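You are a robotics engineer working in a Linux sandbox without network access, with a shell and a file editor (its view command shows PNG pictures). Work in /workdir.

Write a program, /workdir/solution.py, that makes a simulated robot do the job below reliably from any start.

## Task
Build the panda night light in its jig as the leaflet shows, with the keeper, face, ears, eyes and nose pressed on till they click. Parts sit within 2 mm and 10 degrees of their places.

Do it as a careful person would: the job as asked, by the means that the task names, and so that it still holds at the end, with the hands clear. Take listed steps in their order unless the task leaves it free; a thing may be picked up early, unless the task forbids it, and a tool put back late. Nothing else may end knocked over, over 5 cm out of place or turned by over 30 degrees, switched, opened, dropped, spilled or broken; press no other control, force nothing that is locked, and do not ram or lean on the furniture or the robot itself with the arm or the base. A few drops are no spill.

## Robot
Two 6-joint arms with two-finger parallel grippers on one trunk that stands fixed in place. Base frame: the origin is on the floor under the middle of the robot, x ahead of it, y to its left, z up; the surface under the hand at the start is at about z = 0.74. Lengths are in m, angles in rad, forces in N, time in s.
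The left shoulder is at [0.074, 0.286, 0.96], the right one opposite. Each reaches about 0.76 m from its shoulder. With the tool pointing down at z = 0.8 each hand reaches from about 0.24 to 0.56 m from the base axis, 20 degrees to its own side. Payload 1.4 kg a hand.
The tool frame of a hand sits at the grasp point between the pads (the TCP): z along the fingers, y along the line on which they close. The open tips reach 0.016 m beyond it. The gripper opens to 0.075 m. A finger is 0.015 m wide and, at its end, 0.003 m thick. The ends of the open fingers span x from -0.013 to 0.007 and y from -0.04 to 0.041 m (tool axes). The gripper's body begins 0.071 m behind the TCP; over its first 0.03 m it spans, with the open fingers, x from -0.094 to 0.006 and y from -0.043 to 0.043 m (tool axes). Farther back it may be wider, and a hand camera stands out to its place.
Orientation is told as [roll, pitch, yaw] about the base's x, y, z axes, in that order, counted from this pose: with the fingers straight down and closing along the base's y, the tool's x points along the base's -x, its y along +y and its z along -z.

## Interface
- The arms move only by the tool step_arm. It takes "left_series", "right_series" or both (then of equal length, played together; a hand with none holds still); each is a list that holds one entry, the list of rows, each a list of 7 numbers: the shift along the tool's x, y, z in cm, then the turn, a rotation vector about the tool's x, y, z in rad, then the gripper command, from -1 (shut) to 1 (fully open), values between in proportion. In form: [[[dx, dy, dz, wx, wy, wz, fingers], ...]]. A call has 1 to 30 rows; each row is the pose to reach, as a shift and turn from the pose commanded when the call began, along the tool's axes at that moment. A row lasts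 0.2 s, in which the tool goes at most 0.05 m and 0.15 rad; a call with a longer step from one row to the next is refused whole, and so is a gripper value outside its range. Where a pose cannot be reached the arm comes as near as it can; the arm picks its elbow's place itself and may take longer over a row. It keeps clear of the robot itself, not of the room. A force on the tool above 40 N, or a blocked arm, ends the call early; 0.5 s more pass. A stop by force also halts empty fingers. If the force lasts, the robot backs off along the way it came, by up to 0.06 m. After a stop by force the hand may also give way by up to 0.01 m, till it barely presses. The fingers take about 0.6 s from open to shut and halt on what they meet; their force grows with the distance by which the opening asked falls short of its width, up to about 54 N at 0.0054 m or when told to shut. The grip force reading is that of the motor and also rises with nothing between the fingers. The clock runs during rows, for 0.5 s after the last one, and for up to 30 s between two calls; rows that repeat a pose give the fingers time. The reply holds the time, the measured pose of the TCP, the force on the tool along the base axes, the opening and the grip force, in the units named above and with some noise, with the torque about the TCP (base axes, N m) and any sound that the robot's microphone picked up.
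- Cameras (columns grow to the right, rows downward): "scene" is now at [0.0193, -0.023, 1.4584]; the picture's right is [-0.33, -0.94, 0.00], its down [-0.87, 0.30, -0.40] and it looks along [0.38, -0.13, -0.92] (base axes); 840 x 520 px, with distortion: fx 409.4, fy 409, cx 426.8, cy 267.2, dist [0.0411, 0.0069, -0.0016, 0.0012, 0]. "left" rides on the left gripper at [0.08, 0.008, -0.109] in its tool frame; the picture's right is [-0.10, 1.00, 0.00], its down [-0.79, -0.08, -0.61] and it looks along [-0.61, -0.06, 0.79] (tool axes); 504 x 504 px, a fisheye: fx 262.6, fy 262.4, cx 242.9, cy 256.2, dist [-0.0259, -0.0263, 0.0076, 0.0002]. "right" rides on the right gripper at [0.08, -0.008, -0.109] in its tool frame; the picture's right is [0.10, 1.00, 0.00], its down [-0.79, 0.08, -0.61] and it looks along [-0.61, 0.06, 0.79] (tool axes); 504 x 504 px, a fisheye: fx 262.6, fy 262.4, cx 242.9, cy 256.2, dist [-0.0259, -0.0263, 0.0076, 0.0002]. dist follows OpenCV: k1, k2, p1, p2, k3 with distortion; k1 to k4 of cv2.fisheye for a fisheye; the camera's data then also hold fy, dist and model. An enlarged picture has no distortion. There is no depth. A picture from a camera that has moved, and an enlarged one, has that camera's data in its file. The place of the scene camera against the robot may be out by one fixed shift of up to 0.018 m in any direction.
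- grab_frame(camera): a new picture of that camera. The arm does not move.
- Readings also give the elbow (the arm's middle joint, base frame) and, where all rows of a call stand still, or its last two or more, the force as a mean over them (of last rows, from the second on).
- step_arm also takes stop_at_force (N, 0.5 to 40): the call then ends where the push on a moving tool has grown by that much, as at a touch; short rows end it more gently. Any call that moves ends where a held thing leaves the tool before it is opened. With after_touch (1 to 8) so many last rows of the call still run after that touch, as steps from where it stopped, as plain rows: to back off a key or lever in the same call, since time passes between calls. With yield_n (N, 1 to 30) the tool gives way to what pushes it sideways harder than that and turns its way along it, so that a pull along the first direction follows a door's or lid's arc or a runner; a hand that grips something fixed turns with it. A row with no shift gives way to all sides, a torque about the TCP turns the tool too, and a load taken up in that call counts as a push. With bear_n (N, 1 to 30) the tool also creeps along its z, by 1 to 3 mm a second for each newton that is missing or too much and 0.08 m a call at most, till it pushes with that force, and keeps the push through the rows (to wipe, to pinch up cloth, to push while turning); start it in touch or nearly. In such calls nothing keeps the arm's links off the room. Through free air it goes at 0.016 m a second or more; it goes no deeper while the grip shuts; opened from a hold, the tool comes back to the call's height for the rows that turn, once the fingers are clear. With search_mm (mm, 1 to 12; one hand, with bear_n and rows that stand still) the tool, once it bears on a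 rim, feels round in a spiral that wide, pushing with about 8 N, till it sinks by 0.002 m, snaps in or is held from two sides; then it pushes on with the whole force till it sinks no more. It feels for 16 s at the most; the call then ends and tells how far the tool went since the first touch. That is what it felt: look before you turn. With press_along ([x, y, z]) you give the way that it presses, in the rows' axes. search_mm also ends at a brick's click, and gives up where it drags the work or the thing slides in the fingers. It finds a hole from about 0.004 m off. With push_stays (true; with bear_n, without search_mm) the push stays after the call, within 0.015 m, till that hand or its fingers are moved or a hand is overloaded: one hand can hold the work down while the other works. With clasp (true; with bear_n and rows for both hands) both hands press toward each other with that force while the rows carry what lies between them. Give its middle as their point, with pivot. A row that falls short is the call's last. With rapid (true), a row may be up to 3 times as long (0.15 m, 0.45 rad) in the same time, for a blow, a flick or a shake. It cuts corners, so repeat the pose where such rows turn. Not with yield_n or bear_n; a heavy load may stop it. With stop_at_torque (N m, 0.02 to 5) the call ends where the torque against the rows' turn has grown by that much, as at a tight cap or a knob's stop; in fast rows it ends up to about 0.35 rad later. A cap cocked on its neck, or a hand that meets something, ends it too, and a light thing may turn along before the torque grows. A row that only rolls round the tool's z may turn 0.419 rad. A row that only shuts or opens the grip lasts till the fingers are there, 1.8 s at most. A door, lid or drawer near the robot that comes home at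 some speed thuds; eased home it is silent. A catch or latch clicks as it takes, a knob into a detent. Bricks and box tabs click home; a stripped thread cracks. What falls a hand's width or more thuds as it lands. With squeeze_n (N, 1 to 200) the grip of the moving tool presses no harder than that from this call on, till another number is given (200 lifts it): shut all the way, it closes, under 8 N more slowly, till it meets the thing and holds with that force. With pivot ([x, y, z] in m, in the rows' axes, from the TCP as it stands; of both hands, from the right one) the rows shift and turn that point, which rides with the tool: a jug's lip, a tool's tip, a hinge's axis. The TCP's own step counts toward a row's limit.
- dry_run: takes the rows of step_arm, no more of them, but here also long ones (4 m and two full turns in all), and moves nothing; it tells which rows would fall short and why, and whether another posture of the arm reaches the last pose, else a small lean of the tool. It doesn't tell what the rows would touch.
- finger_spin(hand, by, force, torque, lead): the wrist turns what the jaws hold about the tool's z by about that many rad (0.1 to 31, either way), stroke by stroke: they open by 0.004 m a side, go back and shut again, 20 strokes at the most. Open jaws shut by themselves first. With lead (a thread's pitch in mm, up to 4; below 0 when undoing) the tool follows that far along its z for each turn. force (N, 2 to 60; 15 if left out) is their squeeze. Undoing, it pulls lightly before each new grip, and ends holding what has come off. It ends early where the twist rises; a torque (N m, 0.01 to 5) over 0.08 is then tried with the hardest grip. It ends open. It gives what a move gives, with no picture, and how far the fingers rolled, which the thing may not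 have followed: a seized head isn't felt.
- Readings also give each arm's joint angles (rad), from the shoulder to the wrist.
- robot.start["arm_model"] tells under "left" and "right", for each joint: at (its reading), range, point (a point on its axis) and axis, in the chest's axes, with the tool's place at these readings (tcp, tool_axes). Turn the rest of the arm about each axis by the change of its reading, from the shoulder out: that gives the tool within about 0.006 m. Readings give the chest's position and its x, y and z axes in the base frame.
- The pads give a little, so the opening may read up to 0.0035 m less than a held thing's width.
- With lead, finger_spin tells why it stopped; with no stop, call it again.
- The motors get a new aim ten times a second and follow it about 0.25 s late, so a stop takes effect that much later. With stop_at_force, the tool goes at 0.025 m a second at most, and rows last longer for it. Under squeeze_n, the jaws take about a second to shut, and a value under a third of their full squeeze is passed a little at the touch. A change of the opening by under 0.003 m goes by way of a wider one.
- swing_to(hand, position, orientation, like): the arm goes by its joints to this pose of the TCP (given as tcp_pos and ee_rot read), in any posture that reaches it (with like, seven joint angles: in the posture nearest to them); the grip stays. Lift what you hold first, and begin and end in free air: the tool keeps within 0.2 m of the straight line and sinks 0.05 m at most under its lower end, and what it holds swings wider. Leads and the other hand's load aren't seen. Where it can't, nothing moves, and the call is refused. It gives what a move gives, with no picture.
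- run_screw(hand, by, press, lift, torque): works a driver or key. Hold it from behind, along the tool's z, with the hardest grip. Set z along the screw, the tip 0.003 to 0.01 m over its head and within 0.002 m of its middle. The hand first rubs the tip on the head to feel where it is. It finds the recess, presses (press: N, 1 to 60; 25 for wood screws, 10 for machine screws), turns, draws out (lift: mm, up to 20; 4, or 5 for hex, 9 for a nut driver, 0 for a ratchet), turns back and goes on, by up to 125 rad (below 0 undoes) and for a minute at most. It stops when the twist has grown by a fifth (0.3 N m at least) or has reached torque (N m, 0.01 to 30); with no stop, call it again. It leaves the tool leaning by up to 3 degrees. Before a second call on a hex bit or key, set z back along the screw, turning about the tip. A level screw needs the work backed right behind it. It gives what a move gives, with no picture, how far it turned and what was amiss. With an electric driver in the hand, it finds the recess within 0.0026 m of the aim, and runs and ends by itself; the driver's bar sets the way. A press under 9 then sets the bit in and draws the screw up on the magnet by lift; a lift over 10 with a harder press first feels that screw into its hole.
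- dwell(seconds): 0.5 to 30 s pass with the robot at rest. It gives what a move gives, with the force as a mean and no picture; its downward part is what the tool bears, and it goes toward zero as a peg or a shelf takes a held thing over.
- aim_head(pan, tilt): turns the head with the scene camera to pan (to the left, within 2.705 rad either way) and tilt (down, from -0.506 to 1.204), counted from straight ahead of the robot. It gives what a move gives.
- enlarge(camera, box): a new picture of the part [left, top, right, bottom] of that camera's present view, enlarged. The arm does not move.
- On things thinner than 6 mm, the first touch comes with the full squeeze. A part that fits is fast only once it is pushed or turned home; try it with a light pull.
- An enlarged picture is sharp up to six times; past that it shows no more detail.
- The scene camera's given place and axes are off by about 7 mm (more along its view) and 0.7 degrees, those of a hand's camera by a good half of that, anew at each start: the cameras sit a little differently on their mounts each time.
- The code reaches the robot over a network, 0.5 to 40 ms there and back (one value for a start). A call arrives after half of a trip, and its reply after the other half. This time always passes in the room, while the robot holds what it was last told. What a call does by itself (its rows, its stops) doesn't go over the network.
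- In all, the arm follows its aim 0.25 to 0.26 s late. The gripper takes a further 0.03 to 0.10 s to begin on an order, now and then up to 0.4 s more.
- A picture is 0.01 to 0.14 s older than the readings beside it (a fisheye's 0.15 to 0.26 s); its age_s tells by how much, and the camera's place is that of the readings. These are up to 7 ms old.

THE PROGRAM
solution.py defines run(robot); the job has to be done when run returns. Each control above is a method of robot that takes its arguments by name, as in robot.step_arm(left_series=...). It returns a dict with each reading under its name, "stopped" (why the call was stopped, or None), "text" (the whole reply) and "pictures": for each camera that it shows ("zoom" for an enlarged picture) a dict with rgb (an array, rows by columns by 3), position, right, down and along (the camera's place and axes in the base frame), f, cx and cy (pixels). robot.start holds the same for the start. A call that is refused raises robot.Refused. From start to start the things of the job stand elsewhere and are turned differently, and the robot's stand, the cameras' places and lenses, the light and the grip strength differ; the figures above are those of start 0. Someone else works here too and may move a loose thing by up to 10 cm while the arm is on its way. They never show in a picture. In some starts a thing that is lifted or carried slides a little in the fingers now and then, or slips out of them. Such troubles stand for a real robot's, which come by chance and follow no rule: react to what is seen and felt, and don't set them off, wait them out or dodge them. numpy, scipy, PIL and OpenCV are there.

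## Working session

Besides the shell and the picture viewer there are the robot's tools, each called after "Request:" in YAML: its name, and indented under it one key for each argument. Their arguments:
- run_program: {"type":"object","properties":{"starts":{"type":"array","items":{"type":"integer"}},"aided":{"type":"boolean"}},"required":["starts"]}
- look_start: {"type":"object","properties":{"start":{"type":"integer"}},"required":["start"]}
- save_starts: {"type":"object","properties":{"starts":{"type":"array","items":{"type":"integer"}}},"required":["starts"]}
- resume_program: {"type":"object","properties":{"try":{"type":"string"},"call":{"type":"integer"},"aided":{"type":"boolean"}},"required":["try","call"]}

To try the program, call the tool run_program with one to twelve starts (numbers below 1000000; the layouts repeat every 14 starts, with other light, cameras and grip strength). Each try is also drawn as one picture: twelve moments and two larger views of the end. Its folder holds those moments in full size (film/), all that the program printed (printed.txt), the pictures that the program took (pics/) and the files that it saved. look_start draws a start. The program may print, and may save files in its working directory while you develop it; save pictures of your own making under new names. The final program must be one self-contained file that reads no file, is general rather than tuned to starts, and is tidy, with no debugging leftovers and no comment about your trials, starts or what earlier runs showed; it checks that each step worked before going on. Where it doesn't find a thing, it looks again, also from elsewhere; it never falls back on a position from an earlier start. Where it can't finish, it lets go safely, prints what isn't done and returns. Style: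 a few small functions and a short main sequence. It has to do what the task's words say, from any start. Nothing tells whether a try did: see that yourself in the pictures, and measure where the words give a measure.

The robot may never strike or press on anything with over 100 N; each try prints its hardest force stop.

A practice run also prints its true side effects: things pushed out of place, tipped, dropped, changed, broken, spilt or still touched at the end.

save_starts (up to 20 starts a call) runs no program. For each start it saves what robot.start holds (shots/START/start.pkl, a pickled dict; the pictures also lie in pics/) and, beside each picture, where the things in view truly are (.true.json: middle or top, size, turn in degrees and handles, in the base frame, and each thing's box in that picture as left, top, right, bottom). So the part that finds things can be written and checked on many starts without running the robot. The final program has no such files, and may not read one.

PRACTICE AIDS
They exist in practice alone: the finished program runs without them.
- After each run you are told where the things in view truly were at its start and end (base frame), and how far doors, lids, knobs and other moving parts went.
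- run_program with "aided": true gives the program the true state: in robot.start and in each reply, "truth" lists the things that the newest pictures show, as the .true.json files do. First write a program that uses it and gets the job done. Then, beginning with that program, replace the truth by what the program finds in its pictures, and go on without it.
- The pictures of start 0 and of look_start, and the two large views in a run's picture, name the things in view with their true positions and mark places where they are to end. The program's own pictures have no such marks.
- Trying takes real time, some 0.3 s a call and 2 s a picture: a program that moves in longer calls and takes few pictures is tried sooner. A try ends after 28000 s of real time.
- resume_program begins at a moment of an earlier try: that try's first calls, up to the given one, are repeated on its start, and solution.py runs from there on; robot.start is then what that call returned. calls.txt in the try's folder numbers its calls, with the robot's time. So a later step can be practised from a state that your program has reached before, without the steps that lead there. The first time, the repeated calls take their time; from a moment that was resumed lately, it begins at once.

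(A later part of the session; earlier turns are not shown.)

```bash
cd /workdir && cat src/c_view.py src/d_arm.py
```

```text
# ---------------------------------------------------------------- pictures

def camera_pose(picture):
    axes = np.c_[picture["right"], picture["down"], picture["along"]]
    return pose(picture["position"], Rotation.from_matrix(axes).as_matrix())


def project(picture, points):
    """Pixels of points given in the camera's frame."""
    xy, k = points[..., :2] / np.maximum(points[..., 2:], 1e-6), picture.get("dist")
    if picture.get("model") == "fisheye":
        r = norm(points[..., :2], axis=-1, keepdims=True) + 1e-12
        t = np.arctan2(r, points[..., 2:])
        xy = points[..., :2] / r * t * np.polyval([*k[::-1], 1], t * t)
    elif k is not None:
        xy = xy * np.polyval([k[1], k[0], 1], (xy ** 2).sum(-1, keepdims=True))
    return xy * [picture["f"], picture.get("fy", picture["f"])] + [picture["cx"], picture["cy"]]


PAINTS = {"white": (0.04, 0.04), "mat": (-0.22, 0.08), "wood": (0.31, 0.44), "orange": (0.6, 0.8),
          "pink": (0.42, -0.02), "green": (-0.7, 0.5), "gold": (0.25, 0.9)}


def painted(rgb, paint, slack=1):
    """Which colours are nearest to a paint, going by the log ratios of red to green and green to blue."""
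    hue = -np.diff(np.log(rgb + 10), axis=-1)
    far = {name: norm(hue - p, axis=-1) for name, p in PAINTS.items()}
    nearest = np.min([*far.values()], 0)
    if paint in ("black", "white"):
        return (far["white"] <= nearest) & ((rgb.max(-1) < 68) == (paint == "black"))
    return far[paint] <= nearest * slack


def sample(image, pixels):
    maps = np.float32(pixels).reshape(len(pixels), -1, 2)
    parts = [cv2.remap(image, maps[i:i + 30000], None, cv2.INTER_LINEAR, borderMode=cv2.BORDER_REPLICATE)
             for i in range(0, len(maps), 30000)]
    return np.concatenate(parts).reshape(pixels.shape[:-1] + image.shape[2:])


def body(points, T):
    """Those of a part's points that are not on its peg or stem."""
    above = carry(inv(T), points)[:, 2] > -0.5 * MM
    return points[above] if above.any() else points


def doubled(n):
    return np.c_[n[:, 0] ** 2 - n[:, 1] ** 2, 2 * n[:, 0] * n[:, 1]]


FINE = (1, 0.7, 0.5, 0.35, 0.25, 0.2)


class View:
    """A picture with its camera's pose; fits shapes to the edges in it."""

    def __init__(self, picture, camera, covers=()):
        self.picture, self.camera, self.covers = picture, camera, list(covers)
        self.image, self.fields = picture["rgb"].astype(np.float32), {}

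    def pixels(self, points):
        return project(self.picture, carry(inv(self.camera), points))

    def scale(self, T):
        return self.picture["f"] / norm(T[:3, 3] - self.camera[:3, 3])

    def shows(self, points, covers=()):
        u = self.pixels(points)
        seen = ((u > 3) & (u < np.array(self.image.shape[1::-1]) - 4)).all(1)
        for shape, T in [*self.covers, *covers]:
            seen[seen] = ~shape.hides(carry(inv(T), self.camera[:3, 3]), carry(inv(T), points[seen]))
        return seen

    def edges(self, shape, T, covers=()):
        """Points, pixels, normals and lengths of the pieces of edge that should show."""
        i = shape.outline(carry(inv(T), self.camera[:3, 3]))
        i = i[self.shows(carry(T, shape.points[i]), covers)]
        points = carry(T, shape.points[i])
        u = self.pixels(points)
        along = self.pixels(points + shape.piece[i] @ T[:3, :3].T) - u
        length = norm(along, axis=1) + 1e-9
        return points, u, along[:, ::-1] * [1, -1] / length[:, None], length

    def field(self, blur, faint=0.25):
        """The direction of the edges at each pixel, as a doubled angle."""
        blur = max(1, round(blur / 2))
        if (blur, faint) not in self.fields:
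            smooth = cv2.GaussianBlur(np.log(self.image + 20), (0, 0), blur)
            g = cv2.Sobel(smooth, -1, 1, 0) + 1j * cv2.Sobel(smooth, -1, 0, 1)
            z = (g * g).sum(2) / ((abs(g) ** 2).sum(2) + (faint / blur) ** 2)
            self.fields[blur, faint] = cv2.GaussianBlur(np.float32(np.dstack([z.real, z.imag])), (0, 0), blur)
        return self.fields[blur, faint]

    def sweep(self, shape, T, shifts, blur, covers=(), paint=None):
        """How well the shape fits at best when moved by one of the shifts, and its pose then."""
        points, _, n, length = self.edges(shape, T, covers)
        if len(points) < 10:
            return 0, T
        i = np.searchsorted(np.cumsum(length), np.linspace(0, length.sum(), 122)[1:-1])
        found = sample(self.field(blur * self.scale(T)), self.pixels(points[i] + shifts[:, None]))
        scores = (found * doubled(n[i])).sum(2).mean(1)
        if paint:
            scores *= self.tint(paint, body(points[i], T)[::4] + shifts[:, None])
        return scores.max(), pose(shifts[scores.argmax()]) @ T

    def around(self, T, across, deep, step):
        """Shifts across the line of sight to a pose, and along it."""
        ray = unit(T[:3, 3] - self.camera[:3, 3])
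        right = unit(np.cross(self.camera[:3, 1], ray))
        steps = grid(span(across, step), span(across, step), span(deep, 4 * step))
        return steps @ np.array([right, np.cross(ray, right), ray])

    def seek(self, u, n, reach):
        """The offset along n of the best edge near each pixel, and its weight."""
        k = span(reach * 1.5 + 4, 1)
        lines = u[:, None] + k[:, None] * n[:, None]
        profile = sum(sample(self.image, lines + j * n[:, None, ::-1] * [1, -1]) for j in (-1.5, 0, 1.5)) / 3
        slope = norm(gaussian_filter1d(profile, 1, axis=1, order=1), axis=2)
        contrast = (slope / (gaussian_filter1d(profile.mean(2), 2, axis=1) + 20))[:, 1:-1]
        a, b, c = slope[:, :-2], slope[:, 1:-1], slope[:, 2:]
        merit = ((b > a) & (b >= c)) * np.sqrt(contrast) * np.exp(-0.5 * (k[1:-1] / reach) ** 2)
        best = np.arange(len(u)), merit.argmax(1)
        offset = k[1:-1][best[1]] + np.clip(0.5 * (a - c)[best] / ((a - 2 * b + c)[best] - 1e-9), -1, 1)
        return offset, (merit[best] > 0) * contrast[best] ** 2 / (contrast[best] ** 2 + 0.04 ** 2)

    def fit(self, shape, T, spread, prior=None, covers=(), reaches=(2, 1.4, 1, 0.7, 0.5, 0.35, 0.25, 0.25)):
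        """The share of the edges found, and the pose that lays the shape on them."""
        prior, trust = T if prior is None else prior, np.diag(1 / np.square([*spread, 0.15 * MM / shape.radius]))
        for reach in reaches:
            points, u, n, length = self.edges(shape, T, covers)
            if len(points) < 10:
                return 0, T
            slack = max(reach * MM * self.scale(T), 1.5) / 3
            offset, weight = self.seek(u, n, 3 * slack)
            moves = [*np.eye(3)] + [np.cross(axis, points - T[:3, 3]) for axis in np.eye(3)]
            moves.append(points - points.mean(0))  # the shape's size is not known exactly either
            J = np.array([((self.pixels(points + m * 1e-5) - u) * n).sum(1) * 1e5 for m in moves]).T
            step = np.zeros(7)
            for _ in range(4):
                w = weight * np.minimum(length, 6) / 12 / (slack + (offset - J @ step) ** 2 / slack) ** 2
                step = np.linalg.solve(J.T * w @ J + trust, J.T * w @ offset + trust @ [*diff(prior, T), 0])
            T = nudge(T, step[:6])
        return np.average(weight * (abs(offset - J @ step) < 1.2), weights=length), T

    def tint(self, paint, outlines):
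        """How well the picture has a paint just inside outlines, from 0 to 1."""
        if paint not in self.fields:
            self.fields[paint] = np.float32(painted(cv2.GaussianBlur(self.image, (0, 0), 0.7), paint, 1.8))
        inside = 0.8 * outlines + 0.2 * outlines.mean(-2, keepdims=True)
        return np.minimum(sample(self.fields[paint], self.pixels(inside)).mean(-1) / 0.4, 1)

    def match(self, kind, T, covers=()):
        """How well the picture shows a part in a pose: its edges, their way and its paint."""
        points, u, n, length = self.edges(kind.shape, T, covers)
        if len(points) < 10:
            return 0
        found = (sample(self.field(0, 0.12), u) * doubled(n)).sum(1)
        seen = length.sum() / self.scale(T) / (4.25 * MM * np.sqrt(kind.area))
        return np.average(found, weights=length) * self.tint(kind.paint, body(points, T)) * min(seen, 2) ** 0.3


def spread(shift, lift, tilt, spin):
    """How far a pose may be off: in mm sideways and in height, in degrees of tilt and about the vertical."""
    return np.array([shift * MM, shift * MM, lift * MM, tilt * DEG, tilt * DEG, spin * DEG])


def enlarge(robot, name, lens, point, radius):
    """An enlarged picture of the room round a point, which is given in the camera's frame."""
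    size = np.array(lens["rgb"].shape[1::-1])
    half = np.clip(radius / norm(point) * lens["f"] / size[1], 1 / 12, 0.49) * size
    middle = np.clip(project(lens, point), half, size - half)
    box = [int(v) for v in (*(middle - half), *(middle + half))]
    return robot.enlarge(camera=name, box=box)["pictures"]["zoom"]


# ---------------------------------------------------------------- arms

STIFFNESS = np.array([80, 80, 90, 20, 10, 10])              # N m / rad
DRAG = np.array([0.007, 0.026, 0.016, 0.012, 0.010, 0.010])  # rad by which a sliding joint trails its aim
SLIDE = np.array([0.01, 0.03, 0.025, 0.03, 0.02, 0.02])    # rad that a joint needs to slide evenly
STROKE = 0.028
CHEST = pose((0, 0, 0.96))


def way_in(T):
    """The way a hand comes down on a part: as steeply as its fingers' plane allows."""
    closing = T[..., :3, 1]
    return unit(closing * closing[..., 2:] - Z)


def lifted(T, height):
    return pose(-way_in(T) * height) @ T


class Listener:
    """The robot, with a count of the clicks that its replies tell of; a pop undoes one."""

    def __init__(self, robot):
        self.robot, self.start, self.clicks = robot, robot.start, 0

    def __getattr__(self, name):
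        def call(**arguments):
            try:
                reply = getattr(self.robot, name)(**arguments)
            except self.robot.Refused as refusal:
                raise Trouble(f"{name} was refused: {refusal}") from refusal
            for sound in re.findall("snap|click|pop", " ".join(re.findall("heard.*", reply["text"]))):
                self.clicks = max(0, self.clicks + (-1 if sound == "pop" else 1))
            return reply
        return call


class Chain:
    """An arm's kinematics as the robot reads them."""

    def __init__(self, start, side):
        model, real = start["arm_model"][side], [0, 1, 3, 4, 5, 6]
        chest = pose(start["chest position"], Rotation.from_matrix(np.transpose(start["chest axes"])).as_matrix())
        self.at, self.range, point, axis = (np.array(model[key])[real] for key in ("at", "range", "point", "axis"))
        self.point, self.axis = carry(chest, point), unit(axis) @ chest[:3, :3].T
        self.tool = chest @ pose(model["tcp"], Rotation.from_matrix(np.transpose(model["tool_axes"])).as_matrix())

    def forward(self, q):
        """Tool poses for joint angles."""
        T = np.eye(4)
        for point, axis, angles in zip(self.point, self.axis, np.transpose(q - self.at)):
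            T = T @ pose(point) @ turn(axis, angles) @ pose(-point)
        return T @ self.tool

    def jacobian(self, q):
        T = self.forward(q + np.eye(7, 6) * 1e-6)
        return np.c_[T[:6, :3, 3] - T[6, :3, 3], rotvec(T[:6, :3, :3] @ T[6, :3, :3].T)].T * 1e6

    def inverse(self, T):
        """Joint angles for tool poses, and how far they stay from the arm's limits."""
        p, a, n = self.point, self.axis, self.axis[1]
        wrist = p[5] + a[5] * ((p[4] - p[5]) @ a[5])
        moved = np.reshape(T, (-1, 4, 4)) @ inv(self.tool)
        reach = carry(moved, wrist) - p[0]
        swing = angle(np.cross(n, Z), reach, a[0])
        back = rot(-swing[:, None] * a[0])
        reach, R = np.einsum("nij,nj->ni", back, reach) + p[0], back @ moved[:, :3, :3]
        pointing = R @ a[5]
        hinge = unit(np.cross(n, pointing)) * np.sign(np.cross(n, a[5]) @ a[4])
        pitch = angle(a[4], hinge, n)
        pitched = rot(pitch[:, None] * n)
        yaw, roll = angle(pitched @ a[5], pointing, hinge), angle(hinge, R @ a[4], pointing)
        upper, fore, aim = (v @ (np.cross(n, Z) - 1j * Z)
                            for v in (p[2] - p[1], p[3] - p[2], reach + pitched @ (p[3] - wrist) - p[1]))
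        bend = np.arccos(np.clip((abs(aim) ** 2 - abs(upper) ** 2 - abs(fore) ** 2) / abs(2 * upper * fore), -1, 1))
        elbow = np.maximum(bend, 0.3) - np.angle(fore / upper)
        shoulder = np.angle(aim / (upper + fore * np.exp(1j * elbow)))
        middle, half = self.range.mean(1), np.ptp(self.range, axis=1) / 2
        q = (self.at + np.c_[swing, shoulder, elbow, pitch - shoulder - elbow, yaw, roll] - middle + np.pi) \
            % (2 * np.pi) - np.pi
        room = np.minimum((half - abs(q)).min(1), (bend - 0.3) / 2)
        return (np.clip(q, -half, half) + middle).reshape(np.shape(T)[:-2] + (6,)), room.reshape(np.shape(T)[:-2])


class Arm:
    """One arm with its camera; it learns how far its hand truly is from where it is read."""

    def __init__(self, robot, side):
        self.robot, self.side, self.chain = robot, side, Chain(robot.start, side)
        self.lens = robot.start["pictures"][side]
        self.load = None
        self.note(robot.start)
        self.mount = self.told_mount = inv(self.chain.forward(self.q)) @ camera_pose(self.lens)
        self.error = np.zeros(18)  # joint offsets; shift and turn of the arm's foot; the same of the tool
        self.doubt = np.diag(np.square(np.repeat([0.015, 0.04, 14 * MM, 0.012, 1.5 * MM, 0.007], 3)))
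        self.drag, self.stroke, self.strokes = np.array([DRAG, DRAG]), None, 0
        self.aim, self.opening = self.q, 0.075

    def note(self, reply):
        R = Rotation.from_euler("xyz", reply[self.side + "_ee_rot"]).as_matrix() @ DOWN
        self.q = self.chain.inverse(pose(reply[self.side + "_tcp_pos"], R))[0]
        self.reply, self.gap = reply, reply[self.side + "_finger_gap"]
        TRACE(self)

    def tool(self, q=None, error=None):
        """The hand's true pose at joint readings."""
        q, e = self.q if q is None else q, self.error if error is None else error
        return nudge(CHEST, e[6:12]) @ inv(CHEST) @ self.chain.forward(q + e[:6]) @ pose(e[12:15], rot(e[15:]))

    def joints(self, T):
        e = self.error
        q, room = self.chain.inverse(CHEST @ inv(nudge(CHEST, e[6:12])) @ T @ inv(pose(e[12:15], rot(e[15:]))))
        return q - e[:6], room

    def learn(self, seen, true):
        """Kalman step: a thing that stands at the pose `true` was just seen at the pose `seen`."""
        held = inv(self.tool()) @ seen
        H = np.array([diff(self.tool(error=self.error + e) @ held, seen) for e in np.eye(18) * 1e-5]).T * 1e5
        gain = self.doubt @ H.T @ inv(H @ self.doubt @ H.T + np.diag(spread(1, 1, 0.3, 0.2) ** 2))
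        self.error, self.doubt = self.error + gain @ diff(true, seen), self.doubt - gain @ H @ self.doubt

    def look(self, point, radius):
        picture = enlarge(self.robot, self.side, self.lens, carry(inv(self.tool() @ self.mount), point), radius)
        self.q = self.chain.inverse(camera_pose(picture) @ inv(self.told_mount))[0]
        return View(picture, self.tool() @ self.mount, [(fingers(self.gap, FINGER), self.tool())])

    def swing(self, q):
        """Goes to joint angles in one move; afterwards the arm's aim is known for sure."""
        T = self.chain.forward(q)
        turned = Rotation.from_matrix(T[:3, :3] @ DOWN).as_euler("xyz")
        self.note(self.robot.swing_to(hand=self.side, position=T[:3, 3].tolist(), orientation=turned.tolist()))
        self.aim = q

    def play(self, aims, pace=0.04, **options):
        """Sends joint angles, one set for each row, with more rows where the tool would go faster than `pace`."""
        aims = np.clip(aims, self.chain.range[:, 0] + 0.015, self.chain.range[:, 1] - 0.015)
        aims = np.vstack([self.ramp(start, end, pace) for start, end in zip([self.aim, *aims], aims)])
        grip = float(np.clip(self.opening / 0.0375 - 1, -1, 1))
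        for i in range(0, len(aims), 30):
            steps, gap = inv(self.chain.forward(self.aim)) @ self.chain.forward(aims[i:i + 30]), self.gap
            rows = [[*(T[:3, 3] * 100).tolist(), *rotvec(T[:3, :3]).tolist(), grip] for T in steps]
            self.note(self.robot.step_arm(**{self.side + "_series": [rows]}, **options))
            self.aim, why = aims[i:i + 30][-1], self.reply["stopped"]
            if why or "out of reach" in self.reply["text"]:
                self.aim = self.q
                if "left the tool" in str(why) and abs(self.gap - gap) < 1.5 * MM:
                    return self.play(aims[i + norm(aims[i:i + 30] - self.q, axis=1).argmin():], pace)
                raise (Stopped if why else Trouble)(f"the {self.side} arm was held up")

    def ramp(self, start, end, pace):
        speed = np.max([abs(self.chain.jacobian(q) @ (end - start)) for q in (start, (start + end) / 2, end)], 0)
        rows = int(max(norm(speed[:3]) / pace, norm(speed[3:]) / 0.12)) + 1
        return np.linspace(start, end, rows + 1)[1:]

    def grip(self, opening, **options):
        self.opening = opening
        self.play([self.aim] * (3 if opening else 5), **options)

    def prepare(self, T):
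        """Lays out a straight way down to a pose on which every joint slides, so that friction repeats."""
        J = self.chain.jacobian(self.joints(T)[0])
        straight, tilt = np.linalg.solve(J, np.array([[*way_in(T) * STROKE, 0, 0, 0], [0, 0, 0, *J[3:, 1]]]).T).T
        stroke = max((straight + tilt * a for a in span(0.07, 0.01)),
                     key=lambda s: min(1.2, *abs(s / SLIDE)[1:4]) - 4 * norm(J[3:] @ s))
        early = np.where(stroke < 0, -1, 1) * np.maximum(SLIDE - abs(stroke), 0)
        left = np.linspace(1, 0, 13)[:, None] ** 1.7
        self.stroke, self.strokes = -stroke * left - early * np.maximum(3 * left - 2, 0), 0

    def lead(self, down=True):
        """How far each joint's aim must run ahead of it on the stroke."""
        forward = (self.stroke[0] < 0) == down
        return np.where(forward, self.drag[0], -self.drag[1])

    def descend(self, T, free=True, beyond=0):
        """Comes down the stroke to a pose and slowly on beyond it; returns what is left to go.
        In free air, the joints' drag is learnt from that."""
        q = self.joints(T)[0]
        top, way = q + self.stroke[0] + self.lead(down=False), list(q + self.stroke[1:])
        for depth in np.linspace(0, 1, 1 + int(beyond / MM * 1.2)) ** 1.4 * beyond:
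            way.append(self.joints(lifted(T, -depth))[0])
        self.play([top, top, top, *(way + self.lead())], 0.02)
        T = lifted(T, -beyond)
        if free:
            self.strokes += 1
            for way, sign in enumerate((1, -1)):
                self.drag[way] += sign * (sign * self.stroke[0] < 0) * (q - self.q) / min(self.strokes, 2.5)
            self.drag = np.clip(self.drag, DRAG - 0.03, DRAG + 0.03)
        return diff(T, self.tool())

    def hover(self, T, within):
        """Comes down to a pose in free air till it is met."""
        return any(norm(self.descend(T)[:3]) < within and self.strokes > 1 for _ in range(4))

    def bend(self, force, lever=(0, 0, 0)):
        """How far the joints' springs must be wound for the hand to bear down, at a lever from its tool point."""
        return np.r_[Z, np.cross(lever, Z)] @ self.chain.jacobian(self.q) * -force / STIFFNESS

    def slide(self, T, pace=0.005, force=0):
        """Goes straight to a near pose."""
        step, rows = self.joints(T)[0] - self.q, int(norm(diff(T, self.tool())[:3]) / pace) + 2
        self.play(self.q + self.bend(force) + np.clip(3 * step, -DRAG, DRAG) + np.linspace(0 * step, step, rows))

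    def rise(self, height):
        self.slide(lifted(self.tool(), height))

    def press(self, *forces, lever=(0, 0, 0)):
        """Bears down on what the hand touches, harder and harder till it clicks."""
        for force in forces:
            if self.robot.clicks:
                return
            bend = self.bend(force, lever)
            with suppress(Stopped):
                self.play([self.q + bend + np.clip(bend, -DRAG, DRAG)] * 2, 0.008)
            say('  press', force, 'z %.1f' % (self.tool()[2, 3] / MM), self.reply[self.side + '_contact_force'])

    def relax(self):
        self.play([self.q] * 2)
```

```bash
cd /workdir && cat src/e_bench.py src/f_plan.py
```

```text
# ---------------------------------------------------------------- the bench

# Upright prisms in the jig's frame (mm): middle x and y, half sizes, corner radius, top, turn.
TABLE, MAT = -32, -20
FITTINGS = [(-35, 0, 100, 220, 8, MAT, 0), (0, 0, 42, 52, 0, 0, 0), (0, 0, 28, 36, 26, 2.8, 0),
            (0, 0, 42.4, 17, 0, 2.8, 0), (10, 115, 11.4, 31.5, 0, -1.4, 0), (-70, 130, 22, 18, 0, -12, 0),
            (-57, -135, 12, 75, 0, -12, 0), (-112, -80, 14, 45, 0, -12, 0),
            *((36.4 * s, 0, 6, 17, 0, 6.2, 0) for s in BOTH), *((0, 44.35 * s, 15, 6, 0, 6.2, 0) for s in BOTH),
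            *((33.3, 34.5 * s, 8, 8, 8, 14.4, 0) for s in BOTH), *((0, 22 * s, 4, 4, 4, 15.5, 0) for s in BOTH),
            *((0, 22 * s, 2, 2, 2, 21, 0) for s in BOTH), *((25.5 * s, 0, 2, 3, 0, 19, 0) for s in BOTH),
            *((0, 33.5 * s, 3, 2, 0, 19, 0) for s in BOTH),
            *((x, y, 1.5, 4.5, 1.5, 14.5, np.arctan2(y / 36.7 ** 2, x / 28.6 ** 2))
              for x, y, _ in oval(28.6, 36.7, 0, power=2.36, n=24) / MM)]
FACE_PRISMS = [(0, 0, 30 - inset, 38 - inset, 29 - inset, top, 0) for inset, top in ((0, 26.5), (1.3, 29), (3, 30.4))]
NEIGHBOURS = [(0, 650, 135, 400, 0, -18, 0), (0, 670, 135, 400, 0, 62, 0),
              (-20, -675, 130, 400, 0, -10, 0), (-20, -730, 130, 400, 0, 20, 0)]
PLATE = (62, 0, 106, 440, 0, 876, 0)  # the robot's own shoulder plate, in the base frame


def beside(prism, points):
    """How far points lie outside a prism's ground plan."""
    x, y, a, b, r, _, yaw = prism
    p = (points[..., 0] - x + 1j * (points[..., 1] - y)) * np.exp(-1j * yaw)
    u, v = abs(p.real) - a + r, abs(p.imag) - b + r
    return np.hypot(np.maximum(u, 0), np.maximum(v, 0)) + np.minimum(np.maximum(u, v), 0) - r


def apart(prism, points):
    """How far points lie from a prism."""
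    out, up = beside(prism, points), points[..., 2] - prism[5]
    return np.where((out > 0) & (up > 0), np.hypot(out, up), np.maximum(out, up))


def brush(size):
    return cv2.getStructuringElement(cv2.MORPH_ELLIPSE, (size, size))


def hand_balls():
    """Balls that fill the hand (mm): middle, radius, and which finger carries each."""
    balls = []
    for z in (14.8, 12.5, 9.5, 6, 1, -5, -12, -21, -32, -44, -56):
        front, back, thick = (np.interp(-z, [-f[0] for f in FINGER], [f[i] for f in FINGER]) for i in (1, 2, 3))
        for x, r in ((front - thick / 2, thick / 2), ((front + back) / 2, thick / 2.5), (back + 1, thick / 4)):
            balls += [(x, r * s, z, r + 0.03 * (15 - z), s) for s in BOTH]
    balls += [(x, y, -79, 19, 0) for x in (-81, -55, -30, -7) for y in (-30, 0, 30)]
    balls += [(-44, 0, -112, 42, 0), (86, 0, -118, 29, 0), (50, 0, -115, 18, 0), (20, 0, -112, 18, 0),
              *((x, 14 * s, -58, 15, s) for x in (-4, -84) for s in BOTH)]
    return np.array(balls)


BALLS = hand_balls()
RADII = np.r_[BALLS[:, 3], 48, 48, 48, 48]
SLACK = np.r_[np.clip(-0.15 * BALLS[:, 2], 0, 9), 9, 9, 9, 9]  # what is far from the fingertips is placed less surely


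def hand_at(T, gap):
    return carry(T, BALLS[:, :3] * MM + np.multiply.outer(np.multiply.outer(gap, BALLS[:, 4]), Y) / 2)


def limb_at(arm, T, gap):
    """The hand's balls, and four more for the wrist and the forearm."""
    wrist = carry(T, np.array([-44, 0, -166]) * MM)
    side = unit(np.cross(Z, wrist - arm.chain.point[0]))
    out = unit(np.cross(T[..., :3, 2], side))
    top = wrist + np.cross(out, side) * 0.074
    more = [wrist, (wrist + top) / 2 + out * 0.046, top, top + np.cross(Z, side) * 0.08 + Z * 0.045]
    return np.concatenate([hand_at(T, gap), np.stack(more, -2)], -2)


class Bench:
    """What stands where: the jig with its board, the leaflet, the robot's own plate and the parts."""

    def __init__(self, jig, leaflet):
        self.jig, self.leaflet, self.built, self.loose = jig, leaflet, [], []
        L = inv(jig) @ leaflet
        yaw = rotvec(L[:3, :3])[2]
        self.backdrop = [(*carry(L, X * (0.1 + h * 0.58))[:2] / MM, 100, 210, 0, TABLE + h / MM + 20, yaw)
                         for h in np.arange(0, 0.26, 0.02)]
        self.place_plate(np.zeros(3))

    def place_plate(self, shift):
        x, y, top = carry(inv(self.jig), np.array([0.062, 0, 0.87]) + shift) / MM
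        self.plate = (x, y, 100, 440, 0, top, -rotvec(self.jig[:3, :3])[2])

    def prism(self, kind, T):
        corners = carry(inv(self.jig) @ T, kind.shape.corners) / MM
        (x, y), (a, b), yaw = cv2.minAreaRect(np.float32(corners[:, :2]))
        boxy = kind in (BLADES, KEEPERS)
        return x, y, a / 2, b / 2, 0 if boxy else min(a, b) * 0.48, corners[:, 2].max(), yaw * DEG

    def solid(self):
        built = [self.prism(kind, T) for kind, T in self.built if kind is not FACES]
        return FITTINGS + built + FACE_PRISMS * self.has(FACES)

    def ground(self, points):
        """The height of what lies under points."""
        local = carry(inv(self.jig), np.reshape(points, (-1, 3))) / MM
        tops = [np.where(beside(p, local) < 0, p[5], TABLE) for p in self.solid()]
        return self.jig[2, 3] + np.max(tops, 0) * MM

    def dropped(self, shape, T):
        """The pose lowered or raised till the shape touches the ground; in a holder, its peg sinks in."""
        sunk = T[2, 2] > 0.95 and self.ground(T[:3, 3]) > self.jig[2, 3] + (MAT + 3) * MM
        points = carry(T, shape.points[(shape.points[:, 2] > -0.1 * MM) | (not sunk)][::5])
        return pose(Z * (self.ground(points) - points[:, 2]).max()) @ T

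    def clearance(self, points, radii, skip=None, most=20):
        """How far (mm) each ball stays from everything but the loose part at `skip`.
        Loose parts are not known so surely, so they count as touched at worst."""
        shape, loose = points.shape[:-1], self.others(skip)
        points = carry(inv(self.jig), points.reshape(-1, 3)) / MM
        radii, most = (np.broadcast_to(a, shape).ravel() for a in (radii, most))
        room, near, outer = np.minimum(points[:, 2] - radii - TABLE, most), np.arange(len(points)), radii + most
        for prism in sorted(self.solid() + NEIGHBOURS + self.backdrop + loose + [self.plate], key=lambda p: -p[5]):
            near = near[points[near, 2] < prism[5] + outer[near]]
            i = near[(abs(points[near, :2] - prism[:2]) < np.hypot(*prism[2:4]) + outer[near, None]).all(1)]
            room[i] = np.clip(apart(prism, points[i]) - radii[i], -0.7 if prism in loose else -99, room[i])
        return room.reshape(shape)

    def others(self, skip):
        return [p for p in self.loose if skip is None or beside(p, carry(inv(self.jig), skip) / MM) > 3]

    def has(self, kind):
        return any(built is kind for built, _ in self.built)

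    def covers(self):
        built = [(kind.shape, T) for kind, T in self.built]
        return [(HOLLOW_JIG, self.jig), (HOLDERS, self.jig), (LEAFLET, self.leaflet), *built]

    def blobs(self, view):
        """Patches of the parts' paints on and round the board, as (paint, place, area in mm2)."""
        xs, ys = np.arange(-215, 190.), np.arange(-380, 340.)
        points = carry(self.jig, grid(xs, ys, [MAT + 5]) * MM)
        u = view.pixels(points).reshape(len(xs), len(ys), 2)
        inside = ((u > 0) & (u < view.image.shape[1::-1])).all(-1)
        plan, found = sample(cv2.GaussianBlur(view.image, (0, 0), 0.7), u), []
        near = grid(span(3, 3), span(3, 3), [0]) * MM
        for paint, crack, thin in (("black", 5, 7), ("pink", 1, 3), ("orange", 3, 7), ("gold", 5, 3), ("green", 7, 9)):
            raw, built = painted(plan, paint) & inside, [(k.shape, T) for k, T in self.built if k.paint == paint]
            raw[raw] = View(view.picture, view.camera).shows(points[raw.ravel()], built)
            mask = cv2.morphologyEx(np.uint8(raw), cv2.MORPH_CLOSE, brush(crack))
            for contour in cv2.findContours(mask, cv2.RETR_LIST, cv2.CHAIN_APPROX_NONE)[0]:
                if cv2.contourArea(contour) < 300:
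                    cv2.drawContours(mask, [cv2.convexHull(contour)], 0, 1, -1)
            mask = cv2.morphologyEx(mask, cv2.MORPH_OPEN, brush(thin))
            _, labels, stats, middles = cv2.connectedComponentsWithStats(mask)
            solid = np.bincount(labels.ravel(), raw.ravel()) / stats[:, 4] > (0.6 if paint == "black" else 0.3)
            for area, (j, i) in zip(stats[1:, 4][solid[1:]], middles[1:][solid[1:]]):
                point = carry(self.jig, np.array([xs[0] + i, ys[0] + j, MAT + 5]) * MM)
                ours = min(beside(p, np.array([xs[0] + i, ys[0] + j])) for p in NEIGHBOURS) > -8
                fair = 8 < area < (3000 if paint == "green" else 900) and xs[0] + i > -174
                if ours and fair and view.shows(point + near, [(LEAFLET, self.leaflet)]).all():
                    ray = view.camera[:3, 3] - point
                    line = point + np.arange(45, -12, -1)[:, None] * MM * ray / ray[2]
                    top = line[np.argmax(line[:, 2] < self.ground(line) + 7 * MM)]
                    found.append((paint, top, area * (norm(top - view.camera[:3, 3]) / norm(ray)) ** 2))
        return found

    def identify(self, view, kind, point, across):
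        """How well a loose part of this kind near a point matches a view at best, and its pose then."""
        shape, covers, tries = kind.shape, self.covers(), []
        blur = max(shape.radius / 12, 1.5 / view.scale(pose(point)))
        ray = (point - view.camera[:3, 3]) / (point - view.camera[:3, 3])[2]
        shifts = grid(span(across, blur * 0.9), span(across, blur * 0.9), [0])
        for R in kind.lies():
            T = pose(point - carry(R, shape.middle)) @ R
            T = pose(ray * (self.dropped(shape, T) - T)[2, 3]) @ T
            score, T = view.sweep(shape, T, shifts, blur, covers[1:2], kind.paint)
            if not any(k is kind and norm((T - seat)[:3, 3]) < 5 * MM for k, seat in self.built):
                tries.append((score * (1.15 if kind.slope(T)[0] < DEG else 1), T))
        fits = [fit for _, T in sorted(tries, key=lambda t: -t[0])[:10] for fit in self.refine(view, kind, T, covers)]
        return max(fits, key=lambda f: f[0], default=(0, pose(point)))

    def refine(self, view, kind, T, covers):
        """Fits a part on the ground, as it lies of itself and as it might lean on something."""
        T = view.fit(kind.shape, T, spread(5, 7, 12, 12), covers=covers, reaches=(3, 2, 1.4, 1, 0.7))[1]
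        slope, level = kind.slope(T)
        for T, give, odds in [(level, 0.3, 1)] * int(slope < 25 * DEG) + [(T, 6, 0.85)] * int(slope > 6 * DEG):
            ray, nearby = T[:3, 3] - view.camera[:3, 3], pose(np.array([0 * X, X, -X, Y, -Y]) * 4 * MM) @ T
            height = min(((self.dropped(kind.shape, near) - T)[2, 3] for near in nearby), key=abs)
            prior = pose(ray / ray[2] * height) @ T if abs(height) < 5 * MM else T
            T = view.fit(kind.shape, T, spread(3, 1.5, give, 6), prior, covers, reaches=(1.4, *FINE))[1]
            yield view.match(kind, T, covers) * odds * (1 if abs(height) < 5 * MM else 0.9), T


# ---------------------------------------------------------------- planning

Move = namedtuple("Move", "cost arm part hand width end way")


def headroom(arm, q, gap):
    """How far (mm) a hand is reckoned to be from the shoulder plate; the robot lets it go no nearer."""
    return apart(PLATE, limb_at(arm, arm.chain.forward(q), gap) / MM) - RADII


def pose_costs(bench, arm, poses, gaps, target, skip=None, wish=3, least=-0.75):
    """How ill each pose of the hand suits: limits of the arm, things in the way, lean, and a poor view."""
    shape, T = poses.shape[:-2], poses.reshape(-1, 4, 4)
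    gaps, target = np.broadcast_to(gaps, shape).ravel(), np.broadcast_to(target, (*shape, 3)).reshape(-1, 3)
    lean = np.arccos(np.clip(-T[:, 2, 2], -1, 1))
    costs, i = np.full(len(T), np.inf), np.flatnonzero((lean < 56 * DEG) & (abs(T[:, 2, 1]) < 0.6))
    if len(i):
        q, room = arm.joints(T[i])
        room = np.minimum(room, arm.joints(lifted(T[i], 30 * MM))[1])
        i, q, room = (a[room > 0.03] for a in (i, q, room))
    if len(i):
        wishes = np.maximum(wish, 3 + SLACK)
        clear = bench.clearance(limb_at(arm, T[i], gaps[i]), RADII, skip, wishes)
        clear = np.minimum(clear, headroom(arm, q, gaps[i]))
        i, room, clear = (a[clear.min(1) > least] for a in (i, room, (clear / wishes).min(1)))
    if len(i):
        sight = unit(carry(T[i], arm.mount[:3, 3]) - target[i])
        line = target[i, None] + sight[:, None] * np.geomspace(0.012, 0.13, 12)[:, None]
        hidden = 1 - np.maximum(bench.clearance(line, 0, skip, wish / 2).min(1), 0) / (wish / 2)
        costs[i] = ((np.maximum(0.25 - room, 0) / 0.1) ** 2 + (2.5 - 2.5 * clear) ** 2 + (lean[i] / 0.5) ** 2
                    + 5 * hidden + (np.maximum(0.6 - sight[:, 2], 0) / 0.3) ** 2)
    return costs.reshape(shape)


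def stances(away, rolls=(-20, 0, 20)):
    """Poses of a hand that points at the origin from some way off."""
    yaw, pitch, roll = grid(span(179, 15), np.arange(-30, 46, 7.5), rolls).T * DEG
    return turn(Z, yaw) @ turn(-Y, pitch) @ turn(X, roll) @ pose(R=DOWN) @ pose((0, 0, -away))


def cheapest(costs, what):
    if np.isinf(np.min(costs)):
        raise Trouble("no way to " + what)
    return np.unravel_index(np.argmin(costs), np.shape(costs))


def vantage(bench, arms, point, away, seen=(), slant=48):
    """An arm and a pose of its hand to see a point slantwise, from a side it was not yet seen from."""
    T = pose(point) @ stances(away) @ spot(-8, 0, 0)
    sight = unit(carry(T, arms[0].mount[:3, 3]) - point)
    taste = ((np.arccos(sight[:, 2]) - slant * DEG) / (12 * DEG)) ** 2
    for eye in seen:
        taste += 12 * np.exp(-(norm(sight - unit(eye - point), axis=1) / 0.55) ** 2)
    a, i = cheapest([pose_costs(bench, arm, T, 0.075, point, point, 14, 2) + taste for arm in arms], "look there")
    return arms[a], T[i]


def outlooks(bench, arm):
    """Joint angles, with the hand all over the board, at which its camera sees the jig."""
    places = carry(bench.jig, grid((-140, -40, 60), span(200, 100), [65]) * MM)
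    T = (pose(places)[:, None] @ stances(0)).reshape(-1, 4, 4)
    jig = carry(inv(T @ arm.mount), bench.jig[:3, 3])
    T = T[(unit(jig)[:, 2] > 0.8) & (unit(jig)[:, 1] < 0.12) & (abs(norm(jig, axis=1) - 0.22) < 0.07)]
    return arm.joints(T[pose_costs(bench, arm, T, 0.075, carry(bench.jig, Z * 0.02), wish=20) < 3])[0]


def hold_costs(bench, arms, kind, poses, play, skip, least=-0.75):
    """The cost of each grasp (last axis) of a part in each pose, for each arm (first axis)."""
    middles = carry(poses, kind.shape.middle)[:, None] + Z * 2 * MM
    hands = poses[:, None] @ kind.grasps
    costs = [pose_costs(bench, arm, hands, kind.widths + play, middles, skip, least=least) for arm in arms]
    return np.array(costs) + (0.5 / kind.holds) ** 4


def free_places(bench, kind, skip):
    """A few places well inside the mat, with the most room round them."""
    points = carry(bench.jig, grid(np.arange(-100, 35, 10), span(185, 10), [MAT]) * MM)
    local = carry(inv(bench.jig), points) / MM
    others = FITTINGS[1:] + bench.others(skip) + [bench.plate]
    room, places = np.min([beside(p, local) - (p[5] - MAT) / 3 for p in others], 0), []
    while not places or len(places) < 4 and room.max() > kind.shape.radius / MM:
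        places.append(points[room.argmax()])
        room[norm(points - places[-1], axis=1) < 0.05] = -np.inf
    return places


def resting(bench, kind, place, tilts):
    """Poses of a part that touches the mat at a place: for each tilt, each way round and each half turn."""
    level = [pose(-place) @ bench.dropped(kind.shape, pose(place - carry(R, kind.shape.middle) * [1, 1, 0]) @ R)
             for R in tilts]
    halves = kind.spins[::max(1, len(kind.spins) // 2)]
    return pose(place) @ turn(Z, np.arange(0, 360, 24) * DEG)[:, None] @ np.array(level)[:, None, None] @ halves


def plan_drop(bench, arm):
    """Where to lay down what a hand holds."""
    kind, held = arm.load
    tilts = [pose(R=(arm.tool() @ held)[:3, :3]), *kind.tilts]
    ends = np.reshape([resting(bench, kind, place, tilts) for place in free_places(bench, kind, None)], (-1, 4, 4))
    costs = pose_costs(bench, arm, ends @ inv(held), arm.gap + 5 * MM, ends[:, :3, 3] + Z * 0.01) - 3 * ends[:, 2, 2]
    return ends[cheapest(costs, f"lay the {kind.name} down")]


def plan_regrasps(bench, arms, kind, T, value):
    """Poses on the mat where a part can be let go, and for each grasp the cost from there on to its seat."""
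    skip, upright = carry(T, kind.shape.middle), kind.tilts[:, 2, 2]
    use = np.flatnonzero(upright > min(T[2, 2], upright[0]) - 0.2)
    ends = np.array([resting(bench, kind, place, kind.tilts[use]) for place in free_places(bench, kind, skip)])
    costs = np.concatenate([hold_costs(bench, arms, kind, at.reshape(-1, 4, 4), 5 * MM, skip) for at in ends], 1)
    falls = np.searchsorted(use, kind.falls[use])
    for _ in range(3):
        onward = (costs + value[:, None]).min((0, 2)).reshape(ends.shape[:4]).min(3, keepdims=True)
        via = costs + np.broadcast_to(onward[:, falls], ends.shape[:4]).reshape(-1, 1) + 7
        value = np.minimum(value, via.min(1))
    return ends.reshape(-1, 4, 4), via


def plan_drag(bench, arms, kind, T, value):
    """How to draw a part with the shut fingers to where it can be gripped."""
    middle, top = carry(T, kind.shape.middle), carry(T, kind.shape.corners).max(0)[2]
    shifts = np.concatenate([turn(Z, span(179, 30) * DEG)[:, :3, 0] * far for far in (0.018, 0.032, 0.05)])
    skin = carry(T, kind.shape.points[::7]) + Z * 2 * MM
    room = np.min([bench.clearance(skin + k * shifts[:, None], 0, middle) for k in (0.3, 0.65, 1)], (0, 2))
    fine = ((room > bench.clearance(skin, 0, middle, 1).min() - 0.5) & (shifts[:, 0] > -0.01)
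            & (bench.ground(middle + 1.3 * shifts) == bench.ground(middle)))
    hands, options = pose([*middle[:2], top]) @ stances(0.016), []
    starts = np.array([pose_costs(bench, arm, hands, 0, middle, middle) for arm in arms])
    for shift in shifts[fine]:
        there = hold_costs(bench, arms, kind, pose(shift) @ T @ kind.spins, 9 * MM, middle)
        costs = starts + [pose_costs(bench, arm, pose(shift) @ hands, 0, middle + shift, middle) for arm in arms]
        a, i = np.unravel_index(costs.argmin(), costs.shape)
        cost = costs[a, i] + (there.min(1) + value).min() + norm(shift) / 0.02 + (10 if kind is FACES else 30)
        options.append(Move(cost, arms[a], T, hands[i], 0, pose(shift) @ T, "drag"))
    return options


def plan_move(bench, arms, kind, T, seat, failed=()):
    """The next move of a part: straight to its seat if one grasp suits both ends; else to a place on the mat
    where it lies more nearly upright or more freely."""
    skip, parts, ends = carry(T, kind.shape.middle), T @ kind.spins, seat @ kind.spins
    take, put = hold_costs(bench, arms, kind, parts, 6 * MM, skip), hold_costs(bench, arms, kind, ends, 4 * MM, skip, 0.5)
    for hand in failed:
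        take += 4 * np.exp(-4 * norm((parts[:, None] @ kind.grasps - hand)[..., :3, :3], axis=(2, 3)) ** 2)
    put[..., ~kind.seatable] = np.inf
    if (take.min(1) + put.min(1)).min() > 14:
        places, via = plan_regrasps(bench, arms, kind, T, put.min(1))
        ends, put = np.concatenate([ends, places]), np.concatenate([put, via], 1)
    costs = take.min(1) + put.min(1)
    a, g = np.unravel_index(costs.argmin(), costs.shape)
    i, j = take[a, :, g].argmin(), put[a, :, g].argmin()
    options = [Move(costs[a, g], arms[a], parts[i], parts[i] @ kind.grasps[g], kind.widths[g], ends[j],
                    "seat" if j < len(parts) else "mat")]
    if take[a, i, g] > 11:
        options += plan_drag(bench, arms, kind, T, put.min(1))
    return options[cheapest([move.cost for move in options], f"take the {kind.name}")[0]]


def plan_press(bench, arms, kind, seat):
    """An arm, a pose of its hand and the gap of its fingers for pressing a part home with the fingertips.
    An ear's tab has nothing under it, so there the second fingertip holds the face down."""
    top = carry(seat, Z * kind.shape.corners[:, 2].max())
    hands, gap = pose(top) @ stances(0.016), 0
    if kind is EARS:
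        face = carry(bench.jig @ FACE_SEAT, Z * FACE_SOLID[:, 2].max())
        y = unit(top - face)
        x = unit(np.cross(Z, y))
        bridge, gap = pose((top + face) / 2, np.c_[x, y, np.cross(x, y)]), norm(top - face) - 2.4 * MM
        hands = np.concatenate([bridge @ turn(Z, a) @ turn(Y, span(45, 5) * DEG) @ spot(0, 0, -16) for a in (0, np.pi)])
    hands = hands @ pose(X * np.clip(hands[:, 2, :1] * 30, -4, 5) * MM)  # a leaning tip touches with its corner
    a, i = cheapest([pose_costs(bench, arm, lifted(hands, 4 * MM), gap, top + Z * 2 * MM) for arm in arms],
                    f"press the {kind.name} home")
    return arms[a], hands[i], gap


def route(bench, arm, q, opening):
    """Waypoints to joint angles that keep the hand, and what it holds, clear of things."""
    ends, best = (arm.tool(arm.aim), arm.tool(q)), (-np.inf, [])
    kind, held = arm.load or (None, np.eye(4))
    middle, radius = (kind.shape.middle, kind.shape.radius) if kind else (np.zeros(3), 0)
    for lift in (0, 0.015, 0.03, 0.05, 0.08, 0.12, 0.17):
        top = max(T[2, 3] for T in ends)
        raised = [arm.joints(pose(Z * min(lift + top - T[2, 3], 2 * lift)) @ T)[0] for T in ends]
        way = np.linspace(*raised, 25)
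        T = arm.tool(way)
        balls = np.concatenate([limb_at(arm, T, opening), carry(T @ held, middle)[:, None]], 1)
        clear = bench.clearance(balls, np.r_[RADII + SLACK, radius / MM], most=22).min(1)
        clear = np.minimum(clear, headroom(arm, way, opening).min(1))
        far = np.minimum(*(norm((T - E)[:, :2, 3], axis=1) for E in ends))
        margin = (clear - np.minimum(22, 6 + 600 * far)).min()
        best = max(best, (margin, raised + [q]), key=lambda b: b[0])
        if margin >= 0:
            break
    return best[1]
```

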